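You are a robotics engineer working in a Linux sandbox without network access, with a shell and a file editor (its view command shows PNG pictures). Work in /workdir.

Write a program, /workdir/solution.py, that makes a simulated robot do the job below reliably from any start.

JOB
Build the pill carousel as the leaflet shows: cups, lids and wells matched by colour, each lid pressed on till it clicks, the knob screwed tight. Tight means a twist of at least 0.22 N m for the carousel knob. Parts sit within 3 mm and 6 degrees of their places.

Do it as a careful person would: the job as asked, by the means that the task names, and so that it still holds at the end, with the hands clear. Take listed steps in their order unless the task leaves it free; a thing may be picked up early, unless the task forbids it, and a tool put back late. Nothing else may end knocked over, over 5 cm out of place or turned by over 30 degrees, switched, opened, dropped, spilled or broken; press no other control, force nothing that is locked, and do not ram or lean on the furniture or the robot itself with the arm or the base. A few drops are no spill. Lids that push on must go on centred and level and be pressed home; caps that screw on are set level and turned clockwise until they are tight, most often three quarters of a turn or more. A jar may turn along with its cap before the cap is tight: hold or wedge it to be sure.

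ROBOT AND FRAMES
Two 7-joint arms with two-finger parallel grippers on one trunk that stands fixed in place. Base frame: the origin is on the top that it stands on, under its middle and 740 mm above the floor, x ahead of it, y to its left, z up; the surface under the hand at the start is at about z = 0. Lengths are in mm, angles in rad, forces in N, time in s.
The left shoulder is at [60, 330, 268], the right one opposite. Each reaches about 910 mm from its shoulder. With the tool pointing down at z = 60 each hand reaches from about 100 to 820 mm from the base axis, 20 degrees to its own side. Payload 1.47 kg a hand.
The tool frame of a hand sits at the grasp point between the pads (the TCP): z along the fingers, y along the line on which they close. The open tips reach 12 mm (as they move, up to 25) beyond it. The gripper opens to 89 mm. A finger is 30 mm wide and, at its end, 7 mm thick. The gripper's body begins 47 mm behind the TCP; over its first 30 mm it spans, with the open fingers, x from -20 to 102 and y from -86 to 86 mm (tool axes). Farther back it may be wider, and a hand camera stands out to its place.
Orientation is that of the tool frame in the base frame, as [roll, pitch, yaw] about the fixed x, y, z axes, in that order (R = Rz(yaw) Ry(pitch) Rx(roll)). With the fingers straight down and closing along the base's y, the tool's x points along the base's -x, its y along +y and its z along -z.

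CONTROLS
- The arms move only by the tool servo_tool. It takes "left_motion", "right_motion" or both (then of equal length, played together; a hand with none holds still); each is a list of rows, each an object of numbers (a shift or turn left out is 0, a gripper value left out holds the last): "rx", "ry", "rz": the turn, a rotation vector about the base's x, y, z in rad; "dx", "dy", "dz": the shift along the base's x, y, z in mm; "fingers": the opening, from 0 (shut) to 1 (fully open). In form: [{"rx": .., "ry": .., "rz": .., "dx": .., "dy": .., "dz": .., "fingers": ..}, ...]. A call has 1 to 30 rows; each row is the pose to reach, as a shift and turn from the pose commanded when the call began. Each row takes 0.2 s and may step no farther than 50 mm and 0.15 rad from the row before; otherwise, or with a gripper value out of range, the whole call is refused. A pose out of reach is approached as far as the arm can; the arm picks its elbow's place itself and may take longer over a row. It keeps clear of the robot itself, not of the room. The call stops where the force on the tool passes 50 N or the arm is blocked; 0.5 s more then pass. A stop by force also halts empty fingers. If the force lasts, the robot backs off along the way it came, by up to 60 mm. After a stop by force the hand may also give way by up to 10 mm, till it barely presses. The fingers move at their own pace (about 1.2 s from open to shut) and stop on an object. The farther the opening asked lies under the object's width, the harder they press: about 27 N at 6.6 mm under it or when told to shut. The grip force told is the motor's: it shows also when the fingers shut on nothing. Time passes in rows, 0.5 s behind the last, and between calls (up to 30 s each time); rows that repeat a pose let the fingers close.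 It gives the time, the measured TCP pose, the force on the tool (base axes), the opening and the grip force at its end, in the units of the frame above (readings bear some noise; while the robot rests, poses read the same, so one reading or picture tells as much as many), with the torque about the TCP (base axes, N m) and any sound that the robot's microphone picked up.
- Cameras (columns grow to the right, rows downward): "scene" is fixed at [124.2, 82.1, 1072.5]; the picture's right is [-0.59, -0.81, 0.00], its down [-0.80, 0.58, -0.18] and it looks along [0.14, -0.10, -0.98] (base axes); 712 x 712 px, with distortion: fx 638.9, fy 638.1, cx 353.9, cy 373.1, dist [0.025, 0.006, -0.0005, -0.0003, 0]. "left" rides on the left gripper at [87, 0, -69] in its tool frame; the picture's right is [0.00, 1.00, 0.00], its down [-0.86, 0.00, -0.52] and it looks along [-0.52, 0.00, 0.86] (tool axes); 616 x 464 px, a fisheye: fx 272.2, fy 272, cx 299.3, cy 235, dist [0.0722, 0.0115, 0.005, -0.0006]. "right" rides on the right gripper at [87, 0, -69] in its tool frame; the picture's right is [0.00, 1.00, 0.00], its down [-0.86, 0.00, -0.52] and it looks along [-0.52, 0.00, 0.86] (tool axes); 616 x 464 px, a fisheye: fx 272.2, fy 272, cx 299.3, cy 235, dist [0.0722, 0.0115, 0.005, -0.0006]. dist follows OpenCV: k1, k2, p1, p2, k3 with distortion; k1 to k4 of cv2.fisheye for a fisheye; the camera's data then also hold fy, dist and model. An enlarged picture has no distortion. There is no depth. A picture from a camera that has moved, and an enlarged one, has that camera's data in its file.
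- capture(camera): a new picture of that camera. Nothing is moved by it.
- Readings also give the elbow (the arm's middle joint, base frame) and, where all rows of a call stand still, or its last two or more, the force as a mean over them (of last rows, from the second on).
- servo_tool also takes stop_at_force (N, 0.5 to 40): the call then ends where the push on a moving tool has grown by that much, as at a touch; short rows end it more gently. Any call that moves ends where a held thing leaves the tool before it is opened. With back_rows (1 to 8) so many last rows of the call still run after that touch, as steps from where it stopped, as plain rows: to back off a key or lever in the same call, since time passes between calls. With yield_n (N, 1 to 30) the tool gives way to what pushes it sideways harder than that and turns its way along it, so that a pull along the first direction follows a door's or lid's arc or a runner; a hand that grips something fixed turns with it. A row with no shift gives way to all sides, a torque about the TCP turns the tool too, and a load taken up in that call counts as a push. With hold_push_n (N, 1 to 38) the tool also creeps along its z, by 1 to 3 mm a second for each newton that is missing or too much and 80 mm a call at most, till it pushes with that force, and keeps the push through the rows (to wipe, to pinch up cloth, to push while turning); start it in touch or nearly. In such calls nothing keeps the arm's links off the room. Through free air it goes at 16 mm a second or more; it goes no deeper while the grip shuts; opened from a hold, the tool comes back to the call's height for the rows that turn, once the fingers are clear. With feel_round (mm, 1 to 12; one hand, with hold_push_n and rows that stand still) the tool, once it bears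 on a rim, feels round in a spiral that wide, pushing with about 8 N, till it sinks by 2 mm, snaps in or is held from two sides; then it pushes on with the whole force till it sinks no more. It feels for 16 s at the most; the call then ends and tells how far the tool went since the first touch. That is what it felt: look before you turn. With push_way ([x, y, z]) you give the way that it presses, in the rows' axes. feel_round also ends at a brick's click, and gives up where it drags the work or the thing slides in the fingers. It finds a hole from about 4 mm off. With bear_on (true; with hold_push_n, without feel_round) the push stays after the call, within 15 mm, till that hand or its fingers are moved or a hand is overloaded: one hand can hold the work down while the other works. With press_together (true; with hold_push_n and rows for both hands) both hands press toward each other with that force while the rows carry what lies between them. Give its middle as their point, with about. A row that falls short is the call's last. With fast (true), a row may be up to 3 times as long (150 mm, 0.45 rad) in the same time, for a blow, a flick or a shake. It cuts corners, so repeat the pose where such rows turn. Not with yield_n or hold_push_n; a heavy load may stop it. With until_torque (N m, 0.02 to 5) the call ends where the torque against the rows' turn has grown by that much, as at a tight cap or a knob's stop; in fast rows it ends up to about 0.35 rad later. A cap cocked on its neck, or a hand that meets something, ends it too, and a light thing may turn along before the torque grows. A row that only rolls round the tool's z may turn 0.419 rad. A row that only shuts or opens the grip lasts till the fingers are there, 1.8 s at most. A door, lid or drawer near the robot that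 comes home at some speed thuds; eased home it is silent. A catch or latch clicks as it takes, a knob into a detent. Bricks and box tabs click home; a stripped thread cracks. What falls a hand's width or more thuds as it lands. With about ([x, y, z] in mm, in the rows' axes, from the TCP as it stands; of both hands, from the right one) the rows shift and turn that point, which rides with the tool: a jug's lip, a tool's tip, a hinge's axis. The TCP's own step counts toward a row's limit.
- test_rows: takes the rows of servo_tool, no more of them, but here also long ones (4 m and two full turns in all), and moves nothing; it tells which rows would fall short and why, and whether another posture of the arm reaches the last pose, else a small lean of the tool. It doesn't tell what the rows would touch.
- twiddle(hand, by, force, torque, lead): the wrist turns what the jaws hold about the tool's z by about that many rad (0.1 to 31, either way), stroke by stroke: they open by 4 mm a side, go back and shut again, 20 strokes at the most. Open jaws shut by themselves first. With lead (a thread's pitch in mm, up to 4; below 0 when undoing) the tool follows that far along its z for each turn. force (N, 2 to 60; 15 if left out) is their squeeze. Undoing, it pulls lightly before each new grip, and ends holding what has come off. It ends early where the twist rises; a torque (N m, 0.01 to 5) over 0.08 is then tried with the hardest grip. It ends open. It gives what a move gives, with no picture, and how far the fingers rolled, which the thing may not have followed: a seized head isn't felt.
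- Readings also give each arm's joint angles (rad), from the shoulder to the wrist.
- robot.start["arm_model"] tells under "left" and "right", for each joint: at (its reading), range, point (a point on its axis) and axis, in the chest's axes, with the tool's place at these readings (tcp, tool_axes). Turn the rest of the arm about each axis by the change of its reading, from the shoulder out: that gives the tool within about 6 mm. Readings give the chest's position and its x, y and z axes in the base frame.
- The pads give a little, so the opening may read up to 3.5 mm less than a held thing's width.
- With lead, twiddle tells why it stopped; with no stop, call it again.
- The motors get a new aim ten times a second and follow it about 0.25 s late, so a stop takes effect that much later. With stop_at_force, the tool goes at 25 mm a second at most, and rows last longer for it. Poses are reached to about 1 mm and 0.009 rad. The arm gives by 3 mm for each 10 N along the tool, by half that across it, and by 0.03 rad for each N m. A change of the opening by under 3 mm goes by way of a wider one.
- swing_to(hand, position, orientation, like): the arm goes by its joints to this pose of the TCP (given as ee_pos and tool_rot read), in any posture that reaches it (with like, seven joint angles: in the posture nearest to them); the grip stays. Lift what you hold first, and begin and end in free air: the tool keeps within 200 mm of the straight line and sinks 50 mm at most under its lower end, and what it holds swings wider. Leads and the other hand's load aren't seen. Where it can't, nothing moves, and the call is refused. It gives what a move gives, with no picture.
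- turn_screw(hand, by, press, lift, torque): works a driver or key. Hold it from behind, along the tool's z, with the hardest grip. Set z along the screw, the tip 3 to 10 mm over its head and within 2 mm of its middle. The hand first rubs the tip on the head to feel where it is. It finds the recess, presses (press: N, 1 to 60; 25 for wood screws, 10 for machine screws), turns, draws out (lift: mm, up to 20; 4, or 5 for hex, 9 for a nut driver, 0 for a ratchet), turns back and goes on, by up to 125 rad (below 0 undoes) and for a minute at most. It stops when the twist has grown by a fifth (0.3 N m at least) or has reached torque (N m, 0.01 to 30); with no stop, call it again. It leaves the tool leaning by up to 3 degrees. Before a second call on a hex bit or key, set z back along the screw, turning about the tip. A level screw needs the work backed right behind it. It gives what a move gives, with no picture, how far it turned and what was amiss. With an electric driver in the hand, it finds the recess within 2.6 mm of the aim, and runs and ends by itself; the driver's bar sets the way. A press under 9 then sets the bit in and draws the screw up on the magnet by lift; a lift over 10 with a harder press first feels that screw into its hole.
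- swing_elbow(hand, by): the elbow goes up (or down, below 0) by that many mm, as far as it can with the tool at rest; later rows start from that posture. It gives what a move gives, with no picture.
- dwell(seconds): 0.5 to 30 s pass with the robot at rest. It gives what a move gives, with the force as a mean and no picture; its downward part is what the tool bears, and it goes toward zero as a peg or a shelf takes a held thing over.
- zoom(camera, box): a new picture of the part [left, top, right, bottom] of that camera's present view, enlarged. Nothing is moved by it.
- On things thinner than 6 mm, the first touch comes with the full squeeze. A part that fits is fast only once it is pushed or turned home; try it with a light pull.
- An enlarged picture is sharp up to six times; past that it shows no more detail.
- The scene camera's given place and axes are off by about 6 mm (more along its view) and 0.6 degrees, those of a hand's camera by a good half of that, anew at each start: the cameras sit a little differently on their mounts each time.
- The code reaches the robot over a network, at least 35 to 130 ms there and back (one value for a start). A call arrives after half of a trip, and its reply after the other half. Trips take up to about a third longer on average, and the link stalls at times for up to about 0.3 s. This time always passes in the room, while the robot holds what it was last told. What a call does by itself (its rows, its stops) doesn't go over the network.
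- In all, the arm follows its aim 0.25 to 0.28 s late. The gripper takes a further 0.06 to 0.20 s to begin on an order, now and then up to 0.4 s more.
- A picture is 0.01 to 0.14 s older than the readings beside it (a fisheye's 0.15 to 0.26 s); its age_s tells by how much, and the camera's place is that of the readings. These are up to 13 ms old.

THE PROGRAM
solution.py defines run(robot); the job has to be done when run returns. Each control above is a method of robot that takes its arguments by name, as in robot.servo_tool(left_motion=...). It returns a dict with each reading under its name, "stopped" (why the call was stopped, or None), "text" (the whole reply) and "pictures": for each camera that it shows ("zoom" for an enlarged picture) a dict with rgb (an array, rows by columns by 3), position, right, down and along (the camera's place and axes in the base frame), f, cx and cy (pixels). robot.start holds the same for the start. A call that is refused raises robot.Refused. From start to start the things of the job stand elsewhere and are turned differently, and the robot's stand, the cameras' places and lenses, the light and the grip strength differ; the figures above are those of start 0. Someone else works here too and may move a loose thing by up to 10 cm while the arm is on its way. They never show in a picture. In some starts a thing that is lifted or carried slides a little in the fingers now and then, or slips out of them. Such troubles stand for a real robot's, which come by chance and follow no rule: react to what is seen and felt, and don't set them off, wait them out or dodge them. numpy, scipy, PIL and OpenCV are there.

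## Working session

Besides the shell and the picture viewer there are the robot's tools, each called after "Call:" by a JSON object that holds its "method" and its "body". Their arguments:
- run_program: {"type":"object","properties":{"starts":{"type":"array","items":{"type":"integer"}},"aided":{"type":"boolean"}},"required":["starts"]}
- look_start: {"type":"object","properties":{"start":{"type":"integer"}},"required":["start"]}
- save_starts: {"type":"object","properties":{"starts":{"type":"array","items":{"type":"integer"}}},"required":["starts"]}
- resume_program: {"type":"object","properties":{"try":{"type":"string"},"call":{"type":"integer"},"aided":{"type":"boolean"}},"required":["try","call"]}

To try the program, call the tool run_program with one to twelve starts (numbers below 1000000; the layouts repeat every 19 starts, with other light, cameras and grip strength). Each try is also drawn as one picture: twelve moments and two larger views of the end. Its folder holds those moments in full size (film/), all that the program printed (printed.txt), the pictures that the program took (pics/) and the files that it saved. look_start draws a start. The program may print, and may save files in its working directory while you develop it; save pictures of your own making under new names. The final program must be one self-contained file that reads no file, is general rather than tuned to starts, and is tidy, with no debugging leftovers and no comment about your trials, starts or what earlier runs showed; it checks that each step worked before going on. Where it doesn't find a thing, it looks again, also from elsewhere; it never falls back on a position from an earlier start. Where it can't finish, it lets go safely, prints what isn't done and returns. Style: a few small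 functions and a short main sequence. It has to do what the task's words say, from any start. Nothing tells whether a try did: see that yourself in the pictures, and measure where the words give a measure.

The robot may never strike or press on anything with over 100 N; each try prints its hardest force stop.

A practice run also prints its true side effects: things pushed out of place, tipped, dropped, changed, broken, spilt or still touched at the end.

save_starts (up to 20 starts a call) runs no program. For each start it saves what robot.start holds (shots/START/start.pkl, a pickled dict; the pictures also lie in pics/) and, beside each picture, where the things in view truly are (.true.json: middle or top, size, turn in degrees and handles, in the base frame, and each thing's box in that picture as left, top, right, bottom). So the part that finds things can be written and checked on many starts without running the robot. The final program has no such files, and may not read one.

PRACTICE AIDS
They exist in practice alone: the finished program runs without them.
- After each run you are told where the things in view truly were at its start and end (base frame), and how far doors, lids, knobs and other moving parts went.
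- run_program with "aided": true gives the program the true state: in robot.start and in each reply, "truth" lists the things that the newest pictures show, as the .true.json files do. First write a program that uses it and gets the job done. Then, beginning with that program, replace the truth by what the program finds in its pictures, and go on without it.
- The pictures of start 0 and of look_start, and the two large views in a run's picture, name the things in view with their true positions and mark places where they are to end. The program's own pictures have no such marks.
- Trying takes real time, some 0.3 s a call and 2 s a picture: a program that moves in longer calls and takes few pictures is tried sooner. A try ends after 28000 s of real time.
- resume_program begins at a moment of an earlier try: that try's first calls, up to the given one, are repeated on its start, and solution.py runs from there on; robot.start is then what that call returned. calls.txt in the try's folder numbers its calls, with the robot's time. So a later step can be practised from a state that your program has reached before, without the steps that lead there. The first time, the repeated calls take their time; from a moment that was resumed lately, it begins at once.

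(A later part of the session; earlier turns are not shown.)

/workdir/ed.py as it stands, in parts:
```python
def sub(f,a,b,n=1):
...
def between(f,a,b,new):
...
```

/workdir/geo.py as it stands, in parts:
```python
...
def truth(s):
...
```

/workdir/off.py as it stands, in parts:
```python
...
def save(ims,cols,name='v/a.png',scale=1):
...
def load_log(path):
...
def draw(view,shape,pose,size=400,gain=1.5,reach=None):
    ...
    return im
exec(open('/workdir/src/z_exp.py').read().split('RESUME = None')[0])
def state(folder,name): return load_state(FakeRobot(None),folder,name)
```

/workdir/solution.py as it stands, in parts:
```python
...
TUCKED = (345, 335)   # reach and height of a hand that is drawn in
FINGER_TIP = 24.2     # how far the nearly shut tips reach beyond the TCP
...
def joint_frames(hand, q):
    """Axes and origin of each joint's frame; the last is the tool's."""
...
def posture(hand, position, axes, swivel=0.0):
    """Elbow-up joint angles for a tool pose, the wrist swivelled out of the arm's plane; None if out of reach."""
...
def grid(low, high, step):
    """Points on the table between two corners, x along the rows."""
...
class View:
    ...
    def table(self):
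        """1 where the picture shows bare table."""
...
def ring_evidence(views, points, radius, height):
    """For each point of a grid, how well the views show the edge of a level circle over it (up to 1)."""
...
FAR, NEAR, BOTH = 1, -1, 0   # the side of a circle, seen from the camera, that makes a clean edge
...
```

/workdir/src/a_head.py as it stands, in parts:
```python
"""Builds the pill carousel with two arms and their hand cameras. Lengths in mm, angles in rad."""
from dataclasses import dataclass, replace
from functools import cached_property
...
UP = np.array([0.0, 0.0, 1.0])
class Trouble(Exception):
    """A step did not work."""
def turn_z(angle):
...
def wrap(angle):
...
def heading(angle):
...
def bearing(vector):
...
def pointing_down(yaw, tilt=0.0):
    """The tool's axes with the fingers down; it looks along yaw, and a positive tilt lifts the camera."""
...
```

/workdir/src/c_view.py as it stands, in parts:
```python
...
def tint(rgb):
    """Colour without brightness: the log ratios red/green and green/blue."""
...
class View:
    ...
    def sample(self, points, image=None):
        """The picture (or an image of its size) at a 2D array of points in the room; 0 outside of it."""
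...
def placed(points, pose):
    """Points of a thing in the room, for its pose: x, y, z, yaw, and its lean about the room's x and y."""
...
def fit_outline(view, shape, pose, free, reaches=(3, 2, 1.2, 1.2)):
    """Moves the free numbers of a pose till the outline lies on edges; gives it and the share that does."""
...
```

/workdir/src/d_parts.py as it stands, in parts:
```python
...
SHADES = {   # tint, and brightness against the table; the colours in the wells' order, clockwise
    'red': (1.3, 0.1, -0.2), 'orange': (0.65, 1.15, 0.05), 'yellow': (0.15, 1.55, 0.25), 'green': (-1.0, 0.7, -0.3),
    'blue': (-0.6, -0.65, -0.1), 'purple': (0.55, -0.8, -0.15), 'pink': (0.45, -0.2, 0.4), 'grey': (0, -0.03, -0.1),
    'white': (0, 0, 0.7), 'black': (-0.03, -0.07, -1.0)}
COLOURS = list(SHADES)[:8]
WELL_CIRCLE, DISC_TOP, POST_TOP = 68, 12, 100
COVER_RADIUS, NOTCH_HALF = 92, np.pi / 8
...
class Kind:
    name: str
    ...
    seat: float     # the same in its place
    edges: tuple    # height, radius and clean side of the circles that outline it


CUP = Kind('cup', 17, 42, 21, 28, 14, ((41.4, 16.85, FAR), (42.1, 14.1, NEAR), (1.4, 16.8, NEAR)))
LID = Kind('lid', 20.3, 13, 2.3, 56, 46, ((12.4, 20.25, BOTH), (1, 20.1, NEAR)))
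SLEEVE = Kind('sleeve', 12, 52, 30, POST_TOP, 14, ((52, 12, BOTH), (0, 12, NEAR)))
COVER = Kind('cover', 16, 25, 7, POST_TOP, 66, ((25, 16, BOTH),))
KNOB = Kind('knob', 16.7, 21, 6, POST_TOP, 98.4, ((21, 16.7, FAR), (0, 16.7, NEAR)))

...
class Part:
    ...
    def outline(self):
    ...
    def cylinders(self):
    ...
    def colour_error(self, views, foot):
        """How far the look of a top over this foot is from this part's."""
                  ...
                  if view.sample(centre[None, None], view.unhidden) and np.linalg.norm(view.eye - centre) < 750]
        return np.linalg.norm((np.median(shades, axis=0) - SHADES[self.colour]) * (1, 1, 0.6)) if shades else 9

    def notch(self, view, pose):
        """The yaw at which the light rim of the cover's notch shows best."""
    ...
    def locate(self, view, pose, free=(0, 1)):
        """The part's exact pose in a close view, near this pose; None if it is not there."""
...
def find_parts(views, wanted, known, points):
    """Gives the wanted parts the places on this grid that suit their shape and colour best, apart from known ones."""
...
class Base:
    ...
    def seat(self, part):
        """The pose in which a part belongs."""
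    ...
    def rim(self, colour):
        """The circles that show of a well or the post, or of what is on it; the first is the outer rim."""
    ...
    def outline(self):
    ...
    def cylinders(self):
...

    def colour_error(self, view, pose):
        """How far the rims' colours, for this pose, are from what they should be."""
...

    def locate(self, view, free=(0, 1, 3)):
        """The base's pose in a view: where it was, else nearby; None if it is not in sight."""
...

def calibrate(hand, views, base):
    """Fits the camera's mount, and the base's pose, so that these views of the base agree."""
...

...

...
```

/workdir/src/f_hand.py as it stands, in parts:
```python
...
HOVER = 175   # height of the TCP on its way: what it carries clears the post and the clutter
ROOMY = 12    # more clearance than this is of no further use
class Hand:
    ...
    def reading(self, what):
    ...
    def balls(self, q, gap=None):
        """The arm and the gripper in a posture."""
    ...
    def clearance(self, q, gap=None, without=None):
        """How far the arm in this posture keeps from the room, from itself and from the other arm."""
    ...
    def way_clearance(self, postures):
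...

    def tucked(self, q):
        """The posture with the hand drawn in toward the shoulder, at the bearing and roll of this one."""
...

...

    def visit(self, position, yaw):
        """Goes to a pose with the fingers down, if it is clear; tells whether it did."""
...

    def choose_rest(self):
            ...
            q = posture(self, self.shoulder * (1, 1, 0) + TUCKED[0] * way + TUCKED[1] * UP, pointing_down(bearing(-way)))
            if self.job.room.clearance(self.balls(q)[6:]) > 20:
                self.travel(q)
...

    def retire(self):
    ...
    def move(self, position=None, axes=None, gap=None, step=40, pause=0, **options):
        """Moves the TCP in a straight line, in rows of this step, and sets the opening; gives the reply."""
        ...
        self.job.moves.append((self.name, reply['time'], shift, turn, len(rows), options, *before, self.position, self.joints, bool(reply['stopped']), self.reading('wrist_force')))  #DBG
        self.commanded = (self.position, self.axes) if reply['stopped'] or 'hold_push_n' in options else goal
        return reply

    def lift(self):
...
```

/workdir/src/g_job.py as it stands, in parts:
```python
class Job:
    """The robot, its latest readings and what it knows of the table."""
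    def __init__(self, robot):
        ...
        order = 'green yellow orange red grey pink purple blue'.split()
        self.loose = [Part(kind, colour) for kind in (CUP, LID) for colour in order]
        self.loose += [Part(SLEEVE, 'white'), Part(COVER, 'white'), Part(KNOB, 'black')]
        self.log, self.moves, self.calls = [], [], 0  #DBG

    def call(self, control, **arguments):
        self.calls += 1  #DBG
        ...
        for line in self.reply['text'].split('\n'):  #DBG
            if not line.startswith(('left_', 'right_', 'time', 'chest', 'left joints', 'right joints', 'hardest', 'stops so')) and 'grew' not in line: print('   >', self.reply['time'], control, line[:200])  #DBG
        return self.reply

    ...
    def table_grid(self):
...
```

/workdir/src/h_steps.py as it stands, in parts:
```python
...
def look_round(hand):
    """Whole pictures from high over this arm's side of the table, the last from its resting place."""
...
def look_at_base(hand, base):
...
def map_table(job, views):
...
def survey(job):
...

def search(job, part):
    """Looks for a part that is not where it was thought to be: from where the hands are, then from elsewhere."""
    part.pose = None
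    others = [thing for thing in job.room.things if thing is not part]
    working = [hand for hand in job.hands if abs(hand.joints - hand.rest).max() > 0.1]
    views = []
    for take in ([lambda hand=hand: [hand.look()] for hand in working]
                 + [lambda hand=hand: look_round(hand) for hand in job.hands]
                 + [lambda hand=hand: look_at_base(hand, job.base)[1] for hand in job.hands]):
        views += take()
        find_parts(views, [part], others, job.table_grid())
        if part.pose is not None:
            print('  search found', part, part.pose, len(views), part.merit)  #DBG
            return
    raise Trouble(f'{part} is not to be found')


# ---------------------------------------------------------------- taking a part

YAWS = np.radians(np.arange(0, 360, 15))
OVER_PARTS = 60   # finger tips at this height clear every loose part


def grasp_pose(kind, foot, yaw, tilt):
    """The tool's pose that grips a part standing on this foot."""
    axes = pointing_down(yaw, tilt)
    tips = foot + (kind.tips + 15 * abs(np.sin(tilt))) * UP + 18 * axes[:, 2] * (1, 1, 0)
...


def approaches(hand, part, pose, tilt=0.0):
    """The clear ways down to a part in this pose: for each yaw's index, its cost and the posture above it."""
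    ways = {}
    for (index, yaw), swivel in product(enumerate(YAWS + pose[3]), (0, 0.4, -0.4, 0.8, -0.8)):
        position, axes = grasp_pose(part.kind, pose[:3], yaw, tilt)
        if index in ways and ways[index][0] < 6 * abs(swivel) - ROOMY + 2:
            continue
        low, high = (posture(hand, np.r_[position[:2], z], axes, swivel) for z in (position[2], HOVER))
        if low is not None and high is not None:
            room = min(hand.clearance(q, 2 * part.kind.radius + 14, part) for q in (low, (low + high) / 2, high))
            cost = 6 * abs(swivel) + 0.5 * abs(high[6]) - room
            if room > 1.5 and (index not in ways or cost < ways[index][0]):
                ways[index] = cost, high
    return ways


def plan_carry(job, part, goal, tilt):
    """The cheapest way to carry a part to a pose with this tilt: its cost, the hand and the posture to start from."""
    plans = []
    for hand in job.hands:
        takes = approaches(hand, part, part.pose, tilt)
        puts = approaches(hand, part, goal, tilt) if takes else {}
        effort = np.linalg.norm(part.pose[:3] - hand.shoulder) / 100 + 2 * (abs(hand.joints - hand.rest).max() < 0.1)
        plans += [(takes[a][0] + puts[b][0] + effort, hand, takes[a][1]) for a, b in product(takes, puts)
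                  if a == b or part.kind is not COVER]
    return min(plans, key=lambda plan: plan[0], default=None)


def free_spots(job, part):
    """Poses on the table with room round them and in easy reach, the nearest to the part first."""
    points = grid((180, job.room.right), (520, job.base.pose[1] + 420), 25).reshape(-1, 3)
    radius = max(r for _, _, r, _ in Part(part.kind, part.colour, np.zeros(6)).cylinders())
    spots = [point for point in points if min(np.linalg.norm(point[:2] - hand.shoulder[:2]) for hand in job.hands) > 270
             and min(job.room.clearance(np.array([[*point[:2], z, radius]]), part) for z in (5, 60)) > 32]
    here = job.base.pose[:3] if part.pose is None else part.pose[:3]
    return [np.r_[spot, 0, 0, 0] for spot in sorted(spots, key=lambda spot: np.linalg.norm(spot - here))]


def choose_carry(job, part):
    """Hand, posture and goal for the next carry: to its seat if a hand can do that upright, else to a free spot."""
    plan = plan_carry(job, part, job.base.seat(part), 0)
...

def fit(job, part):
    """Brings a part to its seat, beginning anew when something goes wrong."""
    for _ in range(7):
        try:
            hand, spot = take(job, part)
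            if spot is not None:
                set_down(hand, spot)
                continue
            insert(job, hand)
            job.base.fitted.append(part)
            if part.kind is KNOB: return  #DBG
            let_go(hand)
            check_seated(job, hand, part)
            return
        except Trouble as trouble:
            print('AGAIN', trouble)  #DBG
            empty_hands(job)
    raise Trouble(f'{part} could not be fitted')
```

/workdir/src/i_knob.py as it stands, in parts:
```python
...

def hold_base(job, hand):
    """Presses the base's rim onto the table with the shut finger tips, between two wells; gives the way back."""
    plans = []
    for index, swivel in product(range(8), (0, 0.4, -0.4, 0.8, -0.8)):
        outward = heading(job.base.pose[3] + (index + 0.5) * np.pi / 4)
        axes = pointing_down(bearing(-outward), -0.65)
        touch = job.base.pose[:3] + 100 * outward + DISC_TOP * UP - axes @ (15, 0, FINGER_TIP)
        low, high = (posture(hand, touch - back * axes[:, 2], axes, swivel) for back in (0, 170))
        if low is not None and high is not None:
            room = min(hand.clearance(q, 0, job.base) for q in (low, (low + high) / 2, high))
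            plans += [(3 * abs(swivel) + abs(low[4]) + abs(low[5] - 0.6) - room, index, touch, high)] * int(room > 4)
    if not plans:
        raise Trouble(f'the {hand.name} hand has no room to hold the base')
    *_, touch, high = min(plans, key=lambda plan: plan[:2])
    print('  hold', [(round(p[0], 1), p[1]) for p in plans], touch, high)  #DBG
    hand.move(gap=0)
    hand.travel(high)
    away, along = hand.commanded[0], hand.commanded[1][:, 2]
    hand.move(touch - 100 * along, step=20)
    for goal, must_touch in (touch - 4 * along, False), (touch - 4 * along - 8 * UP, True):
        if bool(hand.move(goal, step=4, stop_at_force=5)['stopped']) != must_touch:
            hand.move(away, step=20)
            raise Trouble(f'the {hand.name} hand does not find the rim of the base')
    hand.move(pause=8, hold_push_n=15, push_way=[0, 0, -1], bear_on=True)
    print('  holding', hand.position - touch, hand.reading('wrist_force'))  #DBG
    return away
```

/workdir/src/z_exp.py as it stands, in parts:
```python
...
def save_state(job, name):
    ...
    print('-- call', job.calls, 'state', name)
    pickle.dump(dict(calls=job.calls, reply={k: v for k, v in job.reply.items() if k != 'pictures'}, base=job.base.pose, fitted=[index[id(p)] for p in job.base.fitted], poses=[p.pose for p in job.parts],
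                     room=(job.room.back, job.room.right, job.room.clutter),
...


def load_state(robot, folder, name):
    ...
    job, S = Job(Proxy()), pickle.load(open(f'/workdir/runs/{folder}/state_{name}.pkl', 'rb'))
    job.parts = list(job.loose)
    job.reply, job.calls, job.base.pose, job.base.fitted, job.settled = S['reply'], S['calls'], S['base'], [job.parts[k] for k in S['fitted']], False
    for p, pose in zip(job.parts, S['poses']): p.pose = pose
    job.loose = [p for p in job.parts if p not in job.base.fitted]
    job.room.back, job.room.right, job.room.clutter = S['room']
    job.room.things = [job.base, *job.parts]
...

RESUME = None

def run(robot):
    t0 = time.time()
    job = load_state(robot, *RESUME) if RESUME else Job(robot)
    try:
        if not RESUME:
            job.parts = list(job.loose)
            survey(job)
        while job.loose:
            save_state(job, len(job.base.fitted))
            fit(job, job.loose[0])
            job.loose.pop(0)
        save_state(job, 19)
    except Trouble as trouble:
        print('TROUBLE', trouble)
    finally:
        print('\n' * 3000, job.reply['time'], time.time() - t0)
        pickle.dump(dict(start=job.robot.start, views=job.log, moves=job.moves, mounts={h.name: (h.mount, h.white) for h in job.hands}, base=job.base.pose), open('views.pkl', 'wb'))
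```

View /workdir/v/a.png

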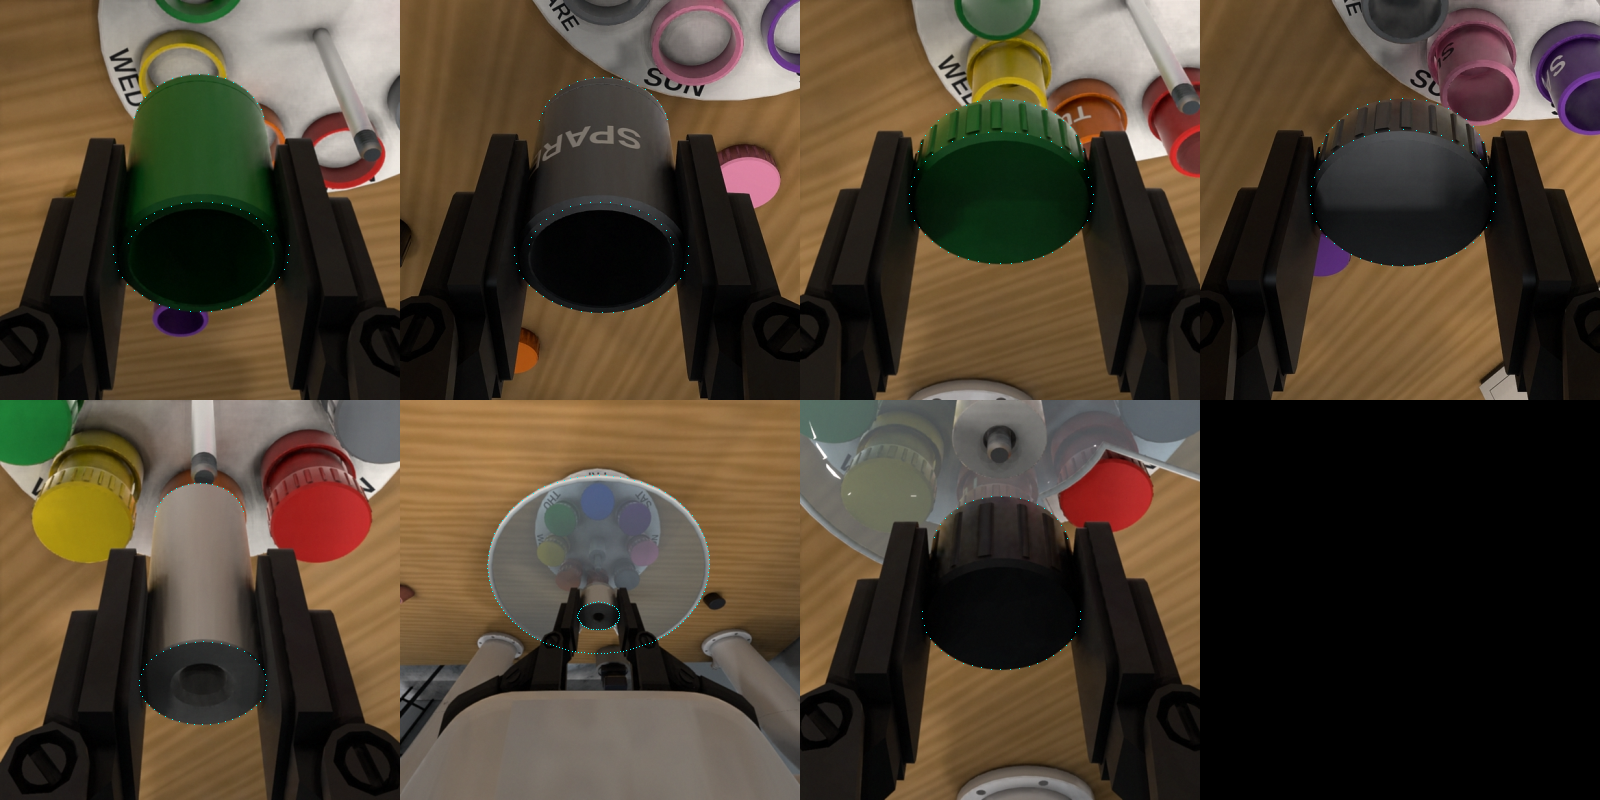

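```bash
cd /workdir; export OMP_NUM_THREADS=1; cat > t8.py <<'E'
from off import *
import collections
S=collections.defaultdict(list); ims=[]; C=[]
def corr(base,view,pose):
    around = heading(np.arange(12) * np.pi / 6)
    rims = np.array([(x, y, z) + (radius - 1.5) * around for x, y, z, radius, _ in (base.rim(c)[0] for c in COLOURS)])
    tints = np.array([SHADES[colour][:2] for colour in COLOURS])
    seen = np.median(tint(view.sample(placed(rims, pose))),axis=1)
    a,b=seen-seen.mean(0),tints-tints.mean(0)
    return (a*b).sum()/np.linalg.norm(a)/np.linalg.norm(b)
for s in (3,4,11,12):
    job,V=load_log(f'runs/018_start{s}'); parts=list(job.loose); W=[v for v in V if v.tag=='base']; T=geo.truth(s)
    for n,p in enumerate(parts[:18]):
        for tag,v in ('there',[v for v in W if v.fitted==n+1][0]),('absent',[v for v in W if v.fitted==n][-1]):
            job.base.fitted=parts[:v.fitted]; job.base.pose=v.pose; job.base.pose=job.base.locate(v); seat=job.base.seat(p)
            C.append([s,n,job.base.note[0],corr(job.base,v,job.base.pose),max(corr(job.base,v,job.base.pose+[0,0,0,k*np.pi/4,0,0]) for k in range(1,8))])
            sh=outline([(0,0,*e) for e in p.kind.edges if e[0]>5])
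            pose,share=fit_outline(v,sh,seat,[0,1],(2,1.2)); p2,share2=fit_outline(v,p.outline(),seat,[0,1,2])
            S[p.kind.name,tag].append(np.r_[share,p.colour_error([v],seat[:3]),abs(pose-seat)[:2].max(),share2,abs(p2-seat)[:2].max(),(p2-seat)[2]])
            if p.kind is COVER and tag=='there': print(s,'notch seated',np.degrees(wrap(p.notch(v,seat)-seat[3])))
            if p.kind in (SLEEVE,COVER) and tag=='there': ims.append(draw(v,p.outline(),p2,450))
for k,r in S.items(): print(k,np.min(r,0),np.median(r,0),np.max(r,0))
C=np.array(C); print(C[np.argsort(C[:,3])[:8]]); print(C[np.argsort(C[:,3]-C[:,4])[:8]]); print(C[np.argsort(C[:,2])[:8]])
save(ims,4)
E
python t8.py
```

```text
3 notch seated 0.580153150816238
4 notch seated 2.206703697515622
11 notch seated -1.1505378222795046
12 notch seated -0.5317992986696378
('cup', 'there') [  0.75   0.11   0.04   0.49   0.17 -16.65] [ 0.88  0.3   0.37  0.74  0.47 -1.16] [0.96 0.99 0.69 0.83 4.96 0.47]
('cup', 'absent') [  0.12   0.03   0.12   0.26   0.41 -12.96] [ 0.27  1.06  0.87  0.35  3.63 -5.14] [ 0.33  1.57  2.32  0.46  6.54 18.64]
('lid', 'there') [ 0.54  0.06  0.1   0.58  0.13 -0.69] [0.77 0.23 0.45 0.74 0.58 0.3 ] [0.92 0.64 0.99 0.84 1.35 1.7 ]
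('lid', 'absent') [  0.15   0.04   0.57   0.23   0.68 -19.88] [0.24 0.47 1.45 0.31 3.25 1.22] [ 0.35  1.    2.5   0.44  6.09 16.61]
('sleeve', 'there') [ 0.4   0.45  0.27  0.54  0.19 -2.39] [ 0.59  0.5   0.34  0.64  0.49 -0.86] [ 0.79  0.58  0.47  0.84  1.11 -0.58]
('sleeve', 'absent') [  0.12   0.44   0.69   0.21   3.13 -36.01] [  0.19   0.49   0.99   0.25   5.75 -15.1 ] [ 0.23  0.51  1.39  0.3  14.16 -9.83]
('cover', 'there') [ 0.73  0.29  0.24  0.85  0.65 -2.14] [ 0.8   0.39  0.52  0.86  0.77 -1.77] [ 0.88  0.54  0.61  0.88  1.16 -0.97]
('cover', 'absent') [0.08 0.49 0.22 0.12 4.52 5.54] [ 0.2   0.56  1.09  0.21  5.33 11.25] [ 0.23  0.62  2.41  0.25  6.37 12.98]
[[ 3.   17.    0.48  0.69  0.3 ]
 [ 4.   17.    0.46  0.71  0.33]
 [11.   17.    0.45  0.71  0.27]
 [12.   17.    0.49  0.76  0.29]
 [ 3.    7.    0.62  0.78  0.45]
 [ 4.    7.    0.59  0.79  0.43]
 [12.    7.    0.53  0.8   0.47]
 [11.    3.    0.68  0.81  0.46]]
[[11.   17.    0.44  0.87  0.55]
 [12.    7.    0.53  0.8   0.47]
 [ 3.    7.    0.62  0.78  0.45]
 [11.    3.    0.68  0.81  0.46]
 [ 4.    7.    0.59  0.79  0.43]
 [12.   17.    0.39  0.88  0.52]
 [ 4.   17.    0.46  0.71  0.33]
 [12.    4.    0.6   0.85  0.47]]
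[[ 4.   17.    0.35  0.88  0.48]
 [ 4.   16.    0.37  0.93  0.44]
 [12.   17.    0.39  0.88  0.52]
 [11.   16.    0.4   0.93  0.43]
 [11.   17.    0.44  0.87  0.55]
 [ 3.   17.    0.44  0.89  0.47]
 [ 4.   13.    0.45  1.    0.47]
 [ 4.   13.    0.45  0.95  0.52]]
```

View /workdir/v/a.png

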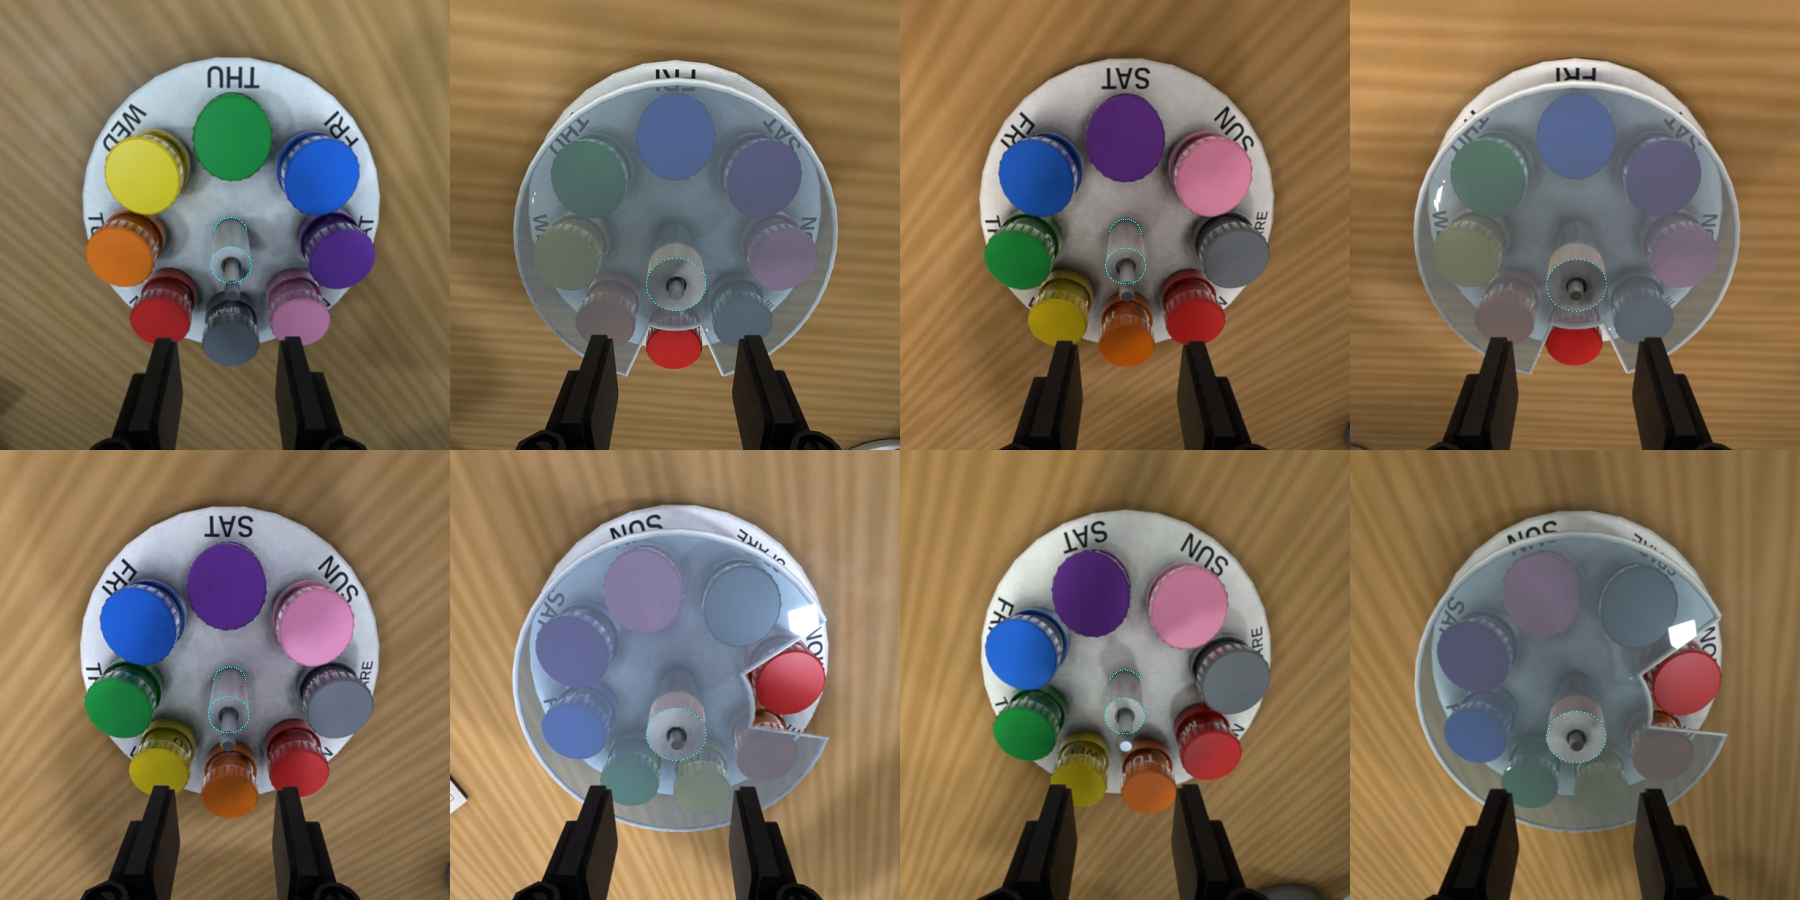

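```bash
cd /workdir; cp -r src old/src3; cat > e3.py <<'E'
from ed import *
sub('a_head.py','from dataclasses import dataclass, replace','from contextlib import suppress\nfrom dataclasses import dataclass, replace')
# parts
sub('d_parts.py',"    edges: tuple    # height, radius and clean side of the circles that outline it\n","    edges: tuple    # height, radius and clean side of the circles that outline it\n    thread: float = 0   # the last part of its way, which it is screwed\n")
sub('d_parts.py',"((25, 16, BOTH),))","((25, 16, BOTH), (4.5, COVER_RADIUS, FAR)))")
sub('d_parts.py',"POST_TOP, 98.4, ((21, 16.7, FAR), (0, 16.7, NEAR)))","POST_TOP, 91, ((21, 16.7, FAR), (0, 16.7, NEAR)), thread=7.4)")
sub('d_parts.py',"""        return np.linalg.norm((np.median(shades, axis=0) - SHADES[self.colour]) * (1, 1, 0.6)) if shades else 9
""","""        if not shades:
            return 9
        errors = {colour: np.linalg.norm((np.median(shades, axis=0) - SHADES[colour]) * (1, 1, 0.6))
                  for colour in (COLOURS if self.colour in COLOURS else [self.colour])}
        return 3 * errors[self.colour] - 2 * min(errors.values())
""")
between('d_parts.py','    def colour_error(self, view, pose):','def calibrate','''    def colour_match(self, view, pose):
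        """How well the rims' colours, for this pose, agree with what they should be (up to 1)."""
        around = heading(np.arange(12) * np.pi / 6)
        rims = np.array([(x, y, z) + (radius - 1.5) * around for x, y, z, radius, _ in (self.rim(c)[0] for c in COLOURS)])
        seen, tints = tint(view.sample(placed(rims, pose))), np.array([SHADES[colour][:2] for colour in COLOURS])
        seen, tints = seen - seen.mean((0, 1)), (tints - tints.mean(0))[:, None].repeat(12, 1)
        return (seen * tints).sum() / (np.linalg.norm(seen) * np.linalg.norm(tints) + 1e-9)

    def locate(self, view, free=(0, 1, 3)):
        """The base's pose in a view: where it was, else nearby; None if it is not in sight."""
        pose, share = fit_outline(view, self.outline(), self.pose, list(free))
        if share < 0.7 or self.colour_match(view, pose) < 0.6:
            points = grid(self.pose[:2] - 250, self.pose[:2] + 250, 2)
            anew = np.r_[points.reshape(-1, 3)[ring_evidence([view], points, 106, DISC_TOP).argmax()], 0, 0, 0]
            anew, _ = fit_outline(view, outline([(0, 0, DISC_TOP, 105.7, FAR)]), anew, [k for k in free if k < 3], (5, 3))
            anew[3] = max(np.radians(np.arange(-180, 180)), key=lambda yaw: self.colour_match(view, np.r_[anew[:3], yaw, 0, 0]))
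            pose, share = max((pose, share), fit_outline(view, self.outline(), anew, list(free), (2, 1.5, 1.2, 1.2)),
                              key=lambda fit: fit[1] + self.colour_match(view, fit[0]))
        self.note = (round(float(share), 2), round(float(self.colour_match(view, pose)), 2))  #DBG
        return pose if share > 0.25 and self.colour_match(view, pose) > 0.45 else None


''')
# hand
between('f_hand.py','    def tucked(self, q):','    def visit(','''    def drawn_in(self, q, reach, height):
        """The posture with the hand at this reach and height, at the bearing and roll of another; None if there is none."""
        way = heading(bearing(joint_frames(self, q)[-1][1] - self.shoulder))
        via = posture(self, self.shoulder * (1, 1, 0) + reach * way + height * UP, pointing_down(bearing(-way)))
        return None if via is None else np.r_[via[:6], q[6]]

    def clear_ways(self, goal):
        """The clear ways to a posture, as lists of postures: the direct one, then those with the hand drawn in."""
        start = self.joints
        enough = min(self.way_clearance([start, start]), self.way_clearance([goal, goal]), 9) - 4
        detours = [[]]
        for reach, height in TUCKED, (430, 270), (300, 260), (420, 390):
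            out, middle, back = (self.drawn_in(q, reach, height) for q in (start, (start + goal) / 2, goal))
            detours += [out], [back], [middle], [out, back]
        return ([*vias, goal] for vias in detours
                if all(via is not None for via in vias) and self.way_clearance([start, *vias, goal]) > enough)

    def travel(self, *goals):
        """Swings to the first of these postures to which there is a clear way."""
        self.other.retire()
        way = next((way for goal in goals for way in self.clear_ways(goal)), None)
        if way is None:
            raise Trouble(f'the {self.name} arm has no clear way')
        for q in way:
            axes, position = joint_frames(self, q)[-1]
            self.job.call('swing_to', hand=self.name, position=position.tolist(), like=q.tolist(),
                          orientation=Rotation.from_matrix(axes).as_euler('xyz').tolist())
            arrived = np.linalg.norm(self.position - position) < 10 and not self.job.reply['stopped']
            self.commanded = (position, axes) if arrived else (self.position, self.axes)
            self.check_held()
            if not arrived:
                raise Trouble(f'the {self.name} arm stopped on its way')

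    def check_held(self):
        part = self.held
        if part and not -4 < self.gap - 2 * part.kind.radius < 2:
            self.held = None
            raise Trouble(f'{part} is not in the fingers')

''')
sub('f_hand.py',"if reply['stopped'] or 'hold_push_n' in options else goal\n","if reply['stopped'] or 'hold_push_n' in options else goal\n        self.check_held()\n")
sub('f_hand.py',"""            if self.job.room.clearance(self.balls(q)[6:]) > 20:""","""            if q is not None and self.job.room.clearance(self.balls(q)[6:]) > 20:""")
sub('g_job.py',"""        self.loose = [Part(kind, colour) for kind in (CUP, LID) for colour in order]
        self.loose += [Part(SLEEVE, 'white'), Part(COVER, 'white'), Part(KNOB, 'black')]
""","""        self.parts = [Part(kind, colour) for kind in (CUP, LID) for colour in order]
        self.parts += [Part(SLEEVE, 'white'), Part(COVER, 'white'), Part(KNOB, 'black')]
        self.failures, self.random = 0, np.random.default_rng(0)   # after a failure, the choice of grips is shuffled
""")
sub('g_job.py',"    def call(self","    loose = property(lambda self: [part for part in self.parts if part not in self.base.fitted])\n\n    def call(self")
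sub('g_job.py'," and 'grew' not in line:"," and 'grew' not in line and 'changed by as much' not in line and 'snap' not in line:")
# steps
between('h_steps.py','def search(job, part):','def grasp_pose','''def search(job, part):
    """Looks for a part that is not where it was thought to be: from where the hands are, then from elsewhere."""
    others = [thing for thing in job.room.things if thing is not part]
    working = [hand for hand in job.hands if abs(hand.joints - hand.rest).max() > 0.1]
    views = []
    for look in ([lambda hand=hand: [hand.look()] for hand in working]
                 + [lambda hand=hand: look_round(hand) for hand in job.hands]
                 + [lambda hand=hand: look_at_base(hand, job.base)[1] for hand in job.hands]):
        views += look()
        find_parts(views, [part], others, job.table_grid())
        if part.pose is not None:
            print('  search found', part, part.pose, len(views), part.merit)  #DBG
            job.log += [dump(view, 'search', part) for view in views]  #DBG
            return
    job.log += [dump(view, 'search', part) for view in views]  #DBG
    raise Trouble(f'{part} is not to be found')


# ---------------------------------------------------------------- taking a part

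YAWS = np.radians(np.arange(0, 360, 10))
SWIVELS = 0, 0.4, -0.4, 0.8, -0.8, 1.2, -1.2
OVER_PARTS = 60   # finger tips at this height clear every loose part


''')
between('h_steps.py','def approaches(',None,'''def approaches(hand, part, pose, tilt=0.0):
    """The clear ways down to a part in this pose: for each yaw's index, its cost and the posture above it."""
    ways = {}
    for (index, yaw), swivel in product(enumerate(YAWS + pose[3]), SWIVELS):
        if index in ways and ways[index][0] < 6 * abs(swivel) - ROOMY + 2:
            continue
        position, axes = grasp_pose(part.kind, pose[:3], yaw, tilt)
        low, high = (posture(hand, np.r_[position[:2], z], axes, swivel) for z in (position[2], HOVER))
        if low is not None and high is not None:
            room = min(hand.clearance(q, 2 * part.kind.radius + 14, part) for q in (low, (low + high) / 2, high))
            cost = 6 * abs(swivel) + 0.5 * abs(high[6]) - room + hand.job.random.uniform(0, 2 * hand.job.failures)
            if room > 1.5 and (index not in ways or cost < ways[index][0]):
                ways[index] = cost, high
    return ways


def plan_carry(job, part, goals, tilt=0.0):
    """The cheapest carry with this tilt to one of these poses: its cost, the hand, the posture to start from, the pose."""
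    plans = []
    for hand in job.hands:
        takes = approaches(hand, part, part.pose, tilt)
        effort = np.linalg.norm(part.pose[:3] - hand.shoulder) / 100 + 2 * (abs(hand.joints - hand.rest).max() < 0.1)
        for goal in goals if takes else ():
            puts = approaches(hand, part, goal, tilt)
            plans += [(takes[a][0] + puts[b][0] + effort, hand, takes[a][1], goal) for a, b in product(takes, puts)
                      if a == b or part.kind is not COVER or goal[2] == 0]
    return min(plans, key=lambda plan: plan[0], default=None)


def free_spots(job, part):
    """Poses on the table with room round them and in easy reach, the nearest to the part first."""
    points = grid((180, job.room.right), (520, job.base.pose[1] + 420), 25).reshape(-1, 3)
    radius = max(r for _, _, r, _ in Part(part.kind, part.colour, np.zeros(6)).cylinders())
    spots = [point for point in points if min(np.linalg.norm(point[:2] - hand.shoulder[:2]) for hand in job.hands) > 270
             and min(job.room.clearance(np.array([[*point[:2], z, radius]]), part) for z in (5, 60)) > 32]
    here = job.base.pose[:3] if part.pose is None else part.pose[:3]
    return [np.r_[spot, 0, 0, 0] for spot in sorted(spots, key=lambda spot: np.linalg.norm(spot - here))]


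def choose_carry(job, part):
    """Hand, posture and goal for the next carry: to its seat if a hand can do that upright, else to a free spot."""
    seat = job.base.seat(part)
    best = plan_carry(job, part, [seat])
    if best is None or best[0] > 0:
        spots = [spot for spot in free_spots(job, part)[:24:6] if plan_carry(job, replace(part, pose=spot), [seat])]
        for tilt in 0, -0.25, 0.25, -0.45, 0.45, -0.6, 0.6, -0.75, 0.75:
            plan, penalty = plan_carry(job, part, spots, tilt), 6 + 10 * abs(tilt)
            if plan and (best is None or plan[0] + penalty < best[0]):
                best = plan[0] + penalty, *plan[1:]
            if best and best[0] < 0:
                break
    if best is None:
        raise Trouble(f'no hand can reach {part}')
    return best[1:]


def sight(hand, part, radius):
    """Measures a part's pose anew from close by."""
    view = hand.look(part.pose[:3] + part.kind.height * UP / 2, radius)
    hand.job.log.append(dump(view, 'take', part, part.pose))  #DBG
    part.pose = part.locate(view, part.pose)
    if part.pose is None:
        raise Trouble(f'{part} is not where it was')
    return view


def take(job, part):
    """Picks a part up; gives the hand, and the pose to bring it to: its seat or, at first, a free spot."""
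    if part.pose is None:
        search(job, part)
    hand, above, goal = choose_carry(job, part)
    hand.travel(above)
    if part.kind is COVER:
        view = sight(hand, part, 105)
        part.pose[3] = part.notch(view, part.pose)
        hand, above, goal = choose_carry(job, part)
        hand.travel(above)
    axes = joint_frames(hand, above)[-1][0]
    yaw, tilt = bearing(-axes[:, 0]), np.arcsin(axes[2, 0])
    position, _ = grasp_pose(part.kind, part.pose[:3], yaw, tilt)
    hand.move(position + (OVER_PARTS - part.kind.tips) * UP, gap=2 * part.kind.radius + 14, step=20, pause=2)
    sight(hand, part, 40)
    position, _ = grasp_pose(part.kind, part.pose[:3], yaw, tilt)
    for over in part.kind.height - part.kind.tips + 4, 0:
        if hand.move(position + over * UP, step=4, stop_at_force=5)['stopped']:
            raise Trouble(f'the fingers met something on the way down to {part}')
    hand.move(gap=0)
    across = hand.axes[:, 1] * ((part.pose[:3] - hand.position) @ hand.axes[:, 1])
    hand.held, hand.grip = part, np.r_[(part.pose[:3] - across - hand.position) @ hand.axes, part.pose[3] - hand.yaw]
    print(f'{job.reply["time"]:.0f} take', part, hand.name, part.pose[:4], part.note, 'tilt %.2f' % tilt, 'gap', hand.gap, 'grip', hand.grip[:3], 'across %.1f' % np.linalg.norm(across), goal[:2] if goal[2] == 0 else '')  #DBG
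    part.pose = None
    hand.check_held()
    hand.lift()
    return hand, goal


def postures_over(hand, goal):
    """The postures from which the held part can be lowered to a pose with the tilt that it has, best first."""
    tilt = np.arcsin(hand.axes[2, 0])
    ways = approaches(hand, hand.held, goal, tilt * (abs(tilt) > 0.1))
    if hand.held.kind is COVER and goal[2] > 0:
        ways = {index: way for index, way in ways.items() if abs(wrap(YAWS[index] + hand.grip[3])) < 0.6 * YAWS[1]}
    return [q for _, q in sorted(ways.values(), key=lambda way: way[0] + 0.5 * abs(way[1][6] - hand.joints[6]))][:12]


def let_go(hand):
    hand.held = None
    hand.move(gap=hand.gap + 13, pause=2)
    hand.lift()


def set_down(hand, spots):
    """Sets the held part on the first of these free spots of the table that the hand can reach."""
    part = hand.held
    spot, postures = next(((spot, postures) for spot in spots if (postures := postures_over(hand, spot))), (None, []))
    hand.travel(*postures)
    position = spot[:3] - hand.axes @ hand.grip[:3]
    hand.move(position + 20 * UP)
    hand.move(position - 8 * UP, step=2, stop_at_force=3)
    part.pose = np.r_[spot[:3], hand.yaw + hand.grip[3], 0, 0]
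    let_go(hand)


def empty_hands(job):
    """Raises the hands; what one still holds is set down on the table."""
    for hand in job.hands:
        if hand.held:
            hand.lift()
            set_down(hand, free_spots(job, hand.held)[::3])
        elif hand.position[2] < HOVER - 5:
            let_go(hand)


# ---------------------------------------------------------------- fitting a part

def look_for_base(job, hand):
    """Locates the base from where the hand is; gives the view."""
    for view in (hand.look(job.base.pose[:3] + 35 * UP, radius) for radius in (112, 260)):
        pose = job.base.locate(view)
        job.log.append(dump(view, 'base', None, job.base.pose, len(job.base.fitted)))  #DBG
        if pose is not None:
            job.base.pose = pose
            return view
    raise Trouble('the base is not in sight')


def held_pose(hand):
    """The pose of the part in the hand, checked by sight."""
    part = hand.held
    expected = np.r_[hand.position + hand.axes @ hand.grip[:3], hand.yaw + hand.grip[3], 0, 0]
    view = hand.look(expected[:3] + part.kind.height * UP / 2, 100 if part.kind is COVER else 38)
    hand.job.log.append(dump(view, 'held', part, expected))  #DBG
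    pose = part.locate(view, expected, free=(0, 1, 2))
    print('     held', part.note, None if pose is None else (pose[:3] - expected[:3]) @ hand.axes)  #DBG
    if pose is None or np.linalg.norm(pose - expected) > 3:
        raise Trouble(f'{part} has slid in the fingers')
    return np.r_[pose[:2], expected[2:]] if part.kind in (CUP, LID) else expected


def aim(job, hand):
    """Goes over the held part's seat and measures both; gives the tool's pose that has the part seated."""
    part, base = hand.held, job.base
    for _ in range(3):
        planned = base.seat(part)
        hand.travel(*postures_over(hand, planned))
        view = look_for_base(job, hand)
        seat = base.seat(part)
        if np.linalg.norm(seat[:2] - planned[:2]) < 10 and abs(wrap(seat[3] - planned[3])) < 0.1:
            break
    if part.kind is LID:
        seat[:2] += fit_outline(view, outline(base.rim(part.colour)), base.pose, [0, 1], (1.5, 1))[0][:2] - base.pose[:2]
    print('     base', base.pose[[0, 1, 3]], base.note)  #DBG
    pose = held_pose(hand)
    turn = turn_z(wrap(seat[3] - pose[3]) * (part.kind is COVER))
    return seat[:3] - turn @ (pose[:3] - hand.position), pointing_down(bearing(-turn @ hand.axes[:, 0]))


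def insert(job, hand):
    """Lowers the held part into or onto its seat; a lid is pressed till it clicks."""
    part, kind = hand.held, hand.held.kind
    position, axes = aim(job, hand)
    hand.move(position + (kind.entry - kind.seat + 15) * UP, axes, step=20)
    position, heard = position + kind.thread * UP, ''
    for beyond, force in [(6, 15), (9, 22), (11, 28)] if kind is LID else [(2, 5)] * 3:
        heard += hand.move(position - beyond * UP, step=2, stop_at_force=force)['text']
        print('     in', hand.position - position, hand.reading('wrist_force'), 'snap' in heard)  #DBG
        if hand.position[2] - position[2] > (1 if kind.thread else 1.5):
            heard += hand.move(pause=8, hold_push_n=10, feel_round=3)['text']
            print('     felt', hand.position - position, hand.reading('wrist_force'))  #DBG
            position[:2] = hand.position[:2]
        elif kind is not LID or 'snap' in heard:
            return
    raise Trouble(f'{part} does not go home')


def check_seated(job, hand, part):
    """Looks whether the part that was let go sits in its place; if not, it counts as loose again."""
    view = look_for_base(job, hand)
    seat = job.base.seat(part)
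    _, share = fit_outline(view, outline(job.base.rim(part.colour)), job.base.pose, [0, 1], (2, 1.2))
    twist = wrap(part.notch(view, seat) - seat[3]) if part.kind is COVER else 0
    print('     seated %.2f' % share, 'notch %.1f' % np.degrees(twist) if twist else '')  #DBG
    if share < 0.3 or abs(twist) > np.radians(3.5):
        job.base.fitted.remove(part)
        part.pose = seat
        raise Trouble(f'{part} does not sit right')


''')
open('src/i_knob.py','w').write('''def hold_base(job, hand):
    """Presses the base's rim onto the table with the shut finger tips, between two wells; gives the way back."""
    plans = []
    for index, swivel, tilt in product(range(8), SWIVELS, (-0.65, -0.55, -0.8)):
        outward = heading(job.base.pose[3] + (index + 0.5) * np.pi / 4)
        axes = pointing_down(bearing(-outward), tilt)
        touch = job.base.pose[:3] + 100 * outward + DISC_TOP * UP - axes @ (15, 0, FINGER_TIP)
        low, high = (posture(hand, touch - back * axes[:, 2], axes, swivel) for back in (0, 140))
        if low is not None and high is not None:
            room = min(hand.clearance(q, 0, job.base) for q in (low, (low + high) / 2, high))
            cost = 3 * abs(swivel) + 30 * abs(tilt + 0.65) + abs(low[4]) + abs(low[5] - 0.6) - room
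            plans += [(cost, high)] * int(room > 4)
    hand.move(gap=0)
    hand.travel(*[high for _, high in sorted(plans, key=lambda plan: plan[0])][:8])
    away, along = hand.commanded[0], hand.commanded[1][:, 2]
    hand.move(away + 60 * along, step=20)
    for goal, must_touch in (away + 136 * along, False), (away + 136 * along - 8 * UP, True):
        if bool(hand.move(goal, step=4, stop_at_force=5)['stopped']) != must_touch:
            hand.move(away, step=20)
            raise Trouble(f'the {hand.name} hand does not find the rim of the base')
    hand.move(pause=8, hold_push_n=15, push_way=[0, 0, -1], bear_on=True)
    print('  holding', len(plans), np.arcsin(hand.axes[2, 0]), hand.position - (away + 140 * along), hand.reading('wrist_force'))  #DBG
    return away


def twiddle(hand, angle, torque):
    """Screws the knob by up to this angle; gives how far the fingers rolled and whether the twist reached the torque."""
    rolled, reached = 0, False
    for stretch in [angle / 2] * 2 if abs(angle) > 30 else [angle]:
        reply = hand.job.call('twiddle', hand=hand.name, by=stretch, force=20, torque=torque, lead=np.sign(angle) * PITCH)
        hand.commanded = hand.position, hand.axes
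        rolled, reached = rolled + abs(reply['fingers rolled']), 'torque asked' in str(reply['stopped'])
        if reply['stopped']:
            break
    return rolled, reached


def screw_tight(job, hand):
    """Turns the knob down the post till it is tight, while the other hand keeps the base from turning."""
    knob, turns = hand.held, 2 * np.pi * KNOB.thread / PITCH
    rest, hand.rest, away = hand.rest, hand.joints, None   # this hand stays while the other comes and goes
    try:
        with suppress(Trouble):
            away = hold_base(job, hand.other)
        hand.held = None
        rolled, reached = twiddle(hand, 1.35 * turns, 0.3)
        print('  rolled', rolled, reached, away is not None, hand.position)  #DBG
        if not reached or rolled < 0.7 * turns:
            twiddle(hand, -rolled - 5, 1)
            hand.held = knob
            raise Trouble(f'{knob} does not run down its thread')
        twiddle(hand, 0.5, 0.42)
    finally:
        hand.rest = hand.joints
        if away is not None:
            hand.other.move(away, step=20)
        with suppress(Trouble):
            hand.other.retire()
        hand.rest = rest


''')
open('src/j_main.py','w').write('''def fit(job, part):
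    """Brings a part to its seat, beginning anew when something goes wrong."""
    job.failures = 0
    while part in job.loose:
        try:
            empty_hands(job)
            if job.failures in (3, 6):
                map_table(job, [view for hand in job.hands for view in look_round(hand) + look_at_base(hand, job.base)[1]])
            hand, goal = take(job, part)
            if goal[2] == 0:
                set_down(hand, [goal])
                hand, goal = take(job, part)
            insert(job, hand)
            if part.kind is KNOB:
                screw_tight(job, hand)
            job.base.fitted.append(part)
            let_go(hand)
            if part.kind in (CUP, SLEEVE, COVER):
                check_seated(job, hand, part)
        except Trouble as trouble:
            print('AGAIN', trouble)  #DBG
            job.failures += 1
            if job.failures > 8:
                raise Trouble(f'{part} could not be fitted: {trouble}') from None


def stand_clear(job):
    """Lets go of everything and draws both hands back."""
    for step in [lambda: empty_hands(job)] * 2 + [hand.retire for hand in job.hands] * 2:
        with suppress(Trouble):
            step()


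def run(robot):
    job = Job(robot)
    try:
        survey(job)
        for part in job.parts:
            fit(job, part)
    except Trouble as trouble:
        print(f'Stopped, as {trouble}. Not fitted:', ', '.join(map(str, job.loose)))
    stand_clear(job)
''')
sub('d_parts.py',"WELL_CIRCLE, DISC_TOP, POST_TOP = 68, 12, 100","WELL_CIRCLE, DISC_TOP, POST_TOP, PITCH = 68, 12, 100, 1.25")
sub('z_exp.py',"    job.parts = list(job.loose)\n    job.reply","    job.reply")
sub('z_exp.py',"    job.loose = [p for p in job.parts if p not in job.base.fitted]\n","")
between('z_exp.py','def run(robot):',None,'''def run(robot):
    t0 = time.time()
    job = load_state(robot, *RESUME) if RESUME else Job(robot)
    try:
        if not RESUME:
            survey(job)
        for part in job.loose:
            save_state(job, len(job.base.fitted))
            fit(job, part)
        save_state(job, 19)
    except Trouble as trouble:
        print('TROUBLE', trouble)
    finally:
        stand_clear(job)
        print('\\n' * 3000, job.reply['time'], time.time() - t0, len(job.base.fitted))
        pickle.dump(dict(start=job.robot.start, views=job.log, moves=job.moves, mounts={h.name: (h.mount, h.white) for h in job.hands}, base=job.base.pose), open('views.pkl', 'wb'))
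''')
E
python e3.py && sh build.sh && python -m pyflakes solution.py; python -c "import ast;ast.parse(open('solution.py').read())"; grep -n "fingers rolled" -r runs/025_start11/calls.txt | head -2; grep -n "rolled" runs/025_start11/solution.py runs/02*/solution.py | head; cat t_plan.py
```

```text
from off import *
import sys,time
ims=[]
for s in map(int,sys.argv[1:]):
    job,V,base=calibrated(s); job.base=base; T=geo.truth(s); job.robot=KinRobot(job.robot.start)
    for h in job.hands: h.choose_rest()
    t=time.time(); find_parts(V,job.loose,[base],job.table_grid()); job.room=Room(V,[base,*job.loose]); ims.append(show_room(job.room))
    print(s,round(time.time()-t,1),' '.join(f'{p.colour[:2]}{p.kind.name[0]}:' + (f'{p.merit:.2f}' if p.pose is not None else 'NONE') for p in job.loose))
    for p in list(job.loose):
        t=time.time()
        try:
            hand,q,spot=choose_carry(job,p); ax=joint_frames(hand,q)[-1][0]
            c=plan_carry(job,p,base.seat(p) if spot is None else spot,np.arcsin(ax[2,0]))[0]
            print(f'{p.colour[:2]}{p.kind.name[0]}',hand.name[0],round(c),'' if spot is None else (p.pose[:2],round(float(np.arcsin(ax[2,0])),2),spot[:2]),f'{time.time()-t:.1f}s',end=' | ')
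        except Trouble as e: print(e,p.pose)
        p.pose=None; base.fitted.append(p)
    print()
save(ims,2,scale=0.9)
python3.13: No module named pyflakes
```

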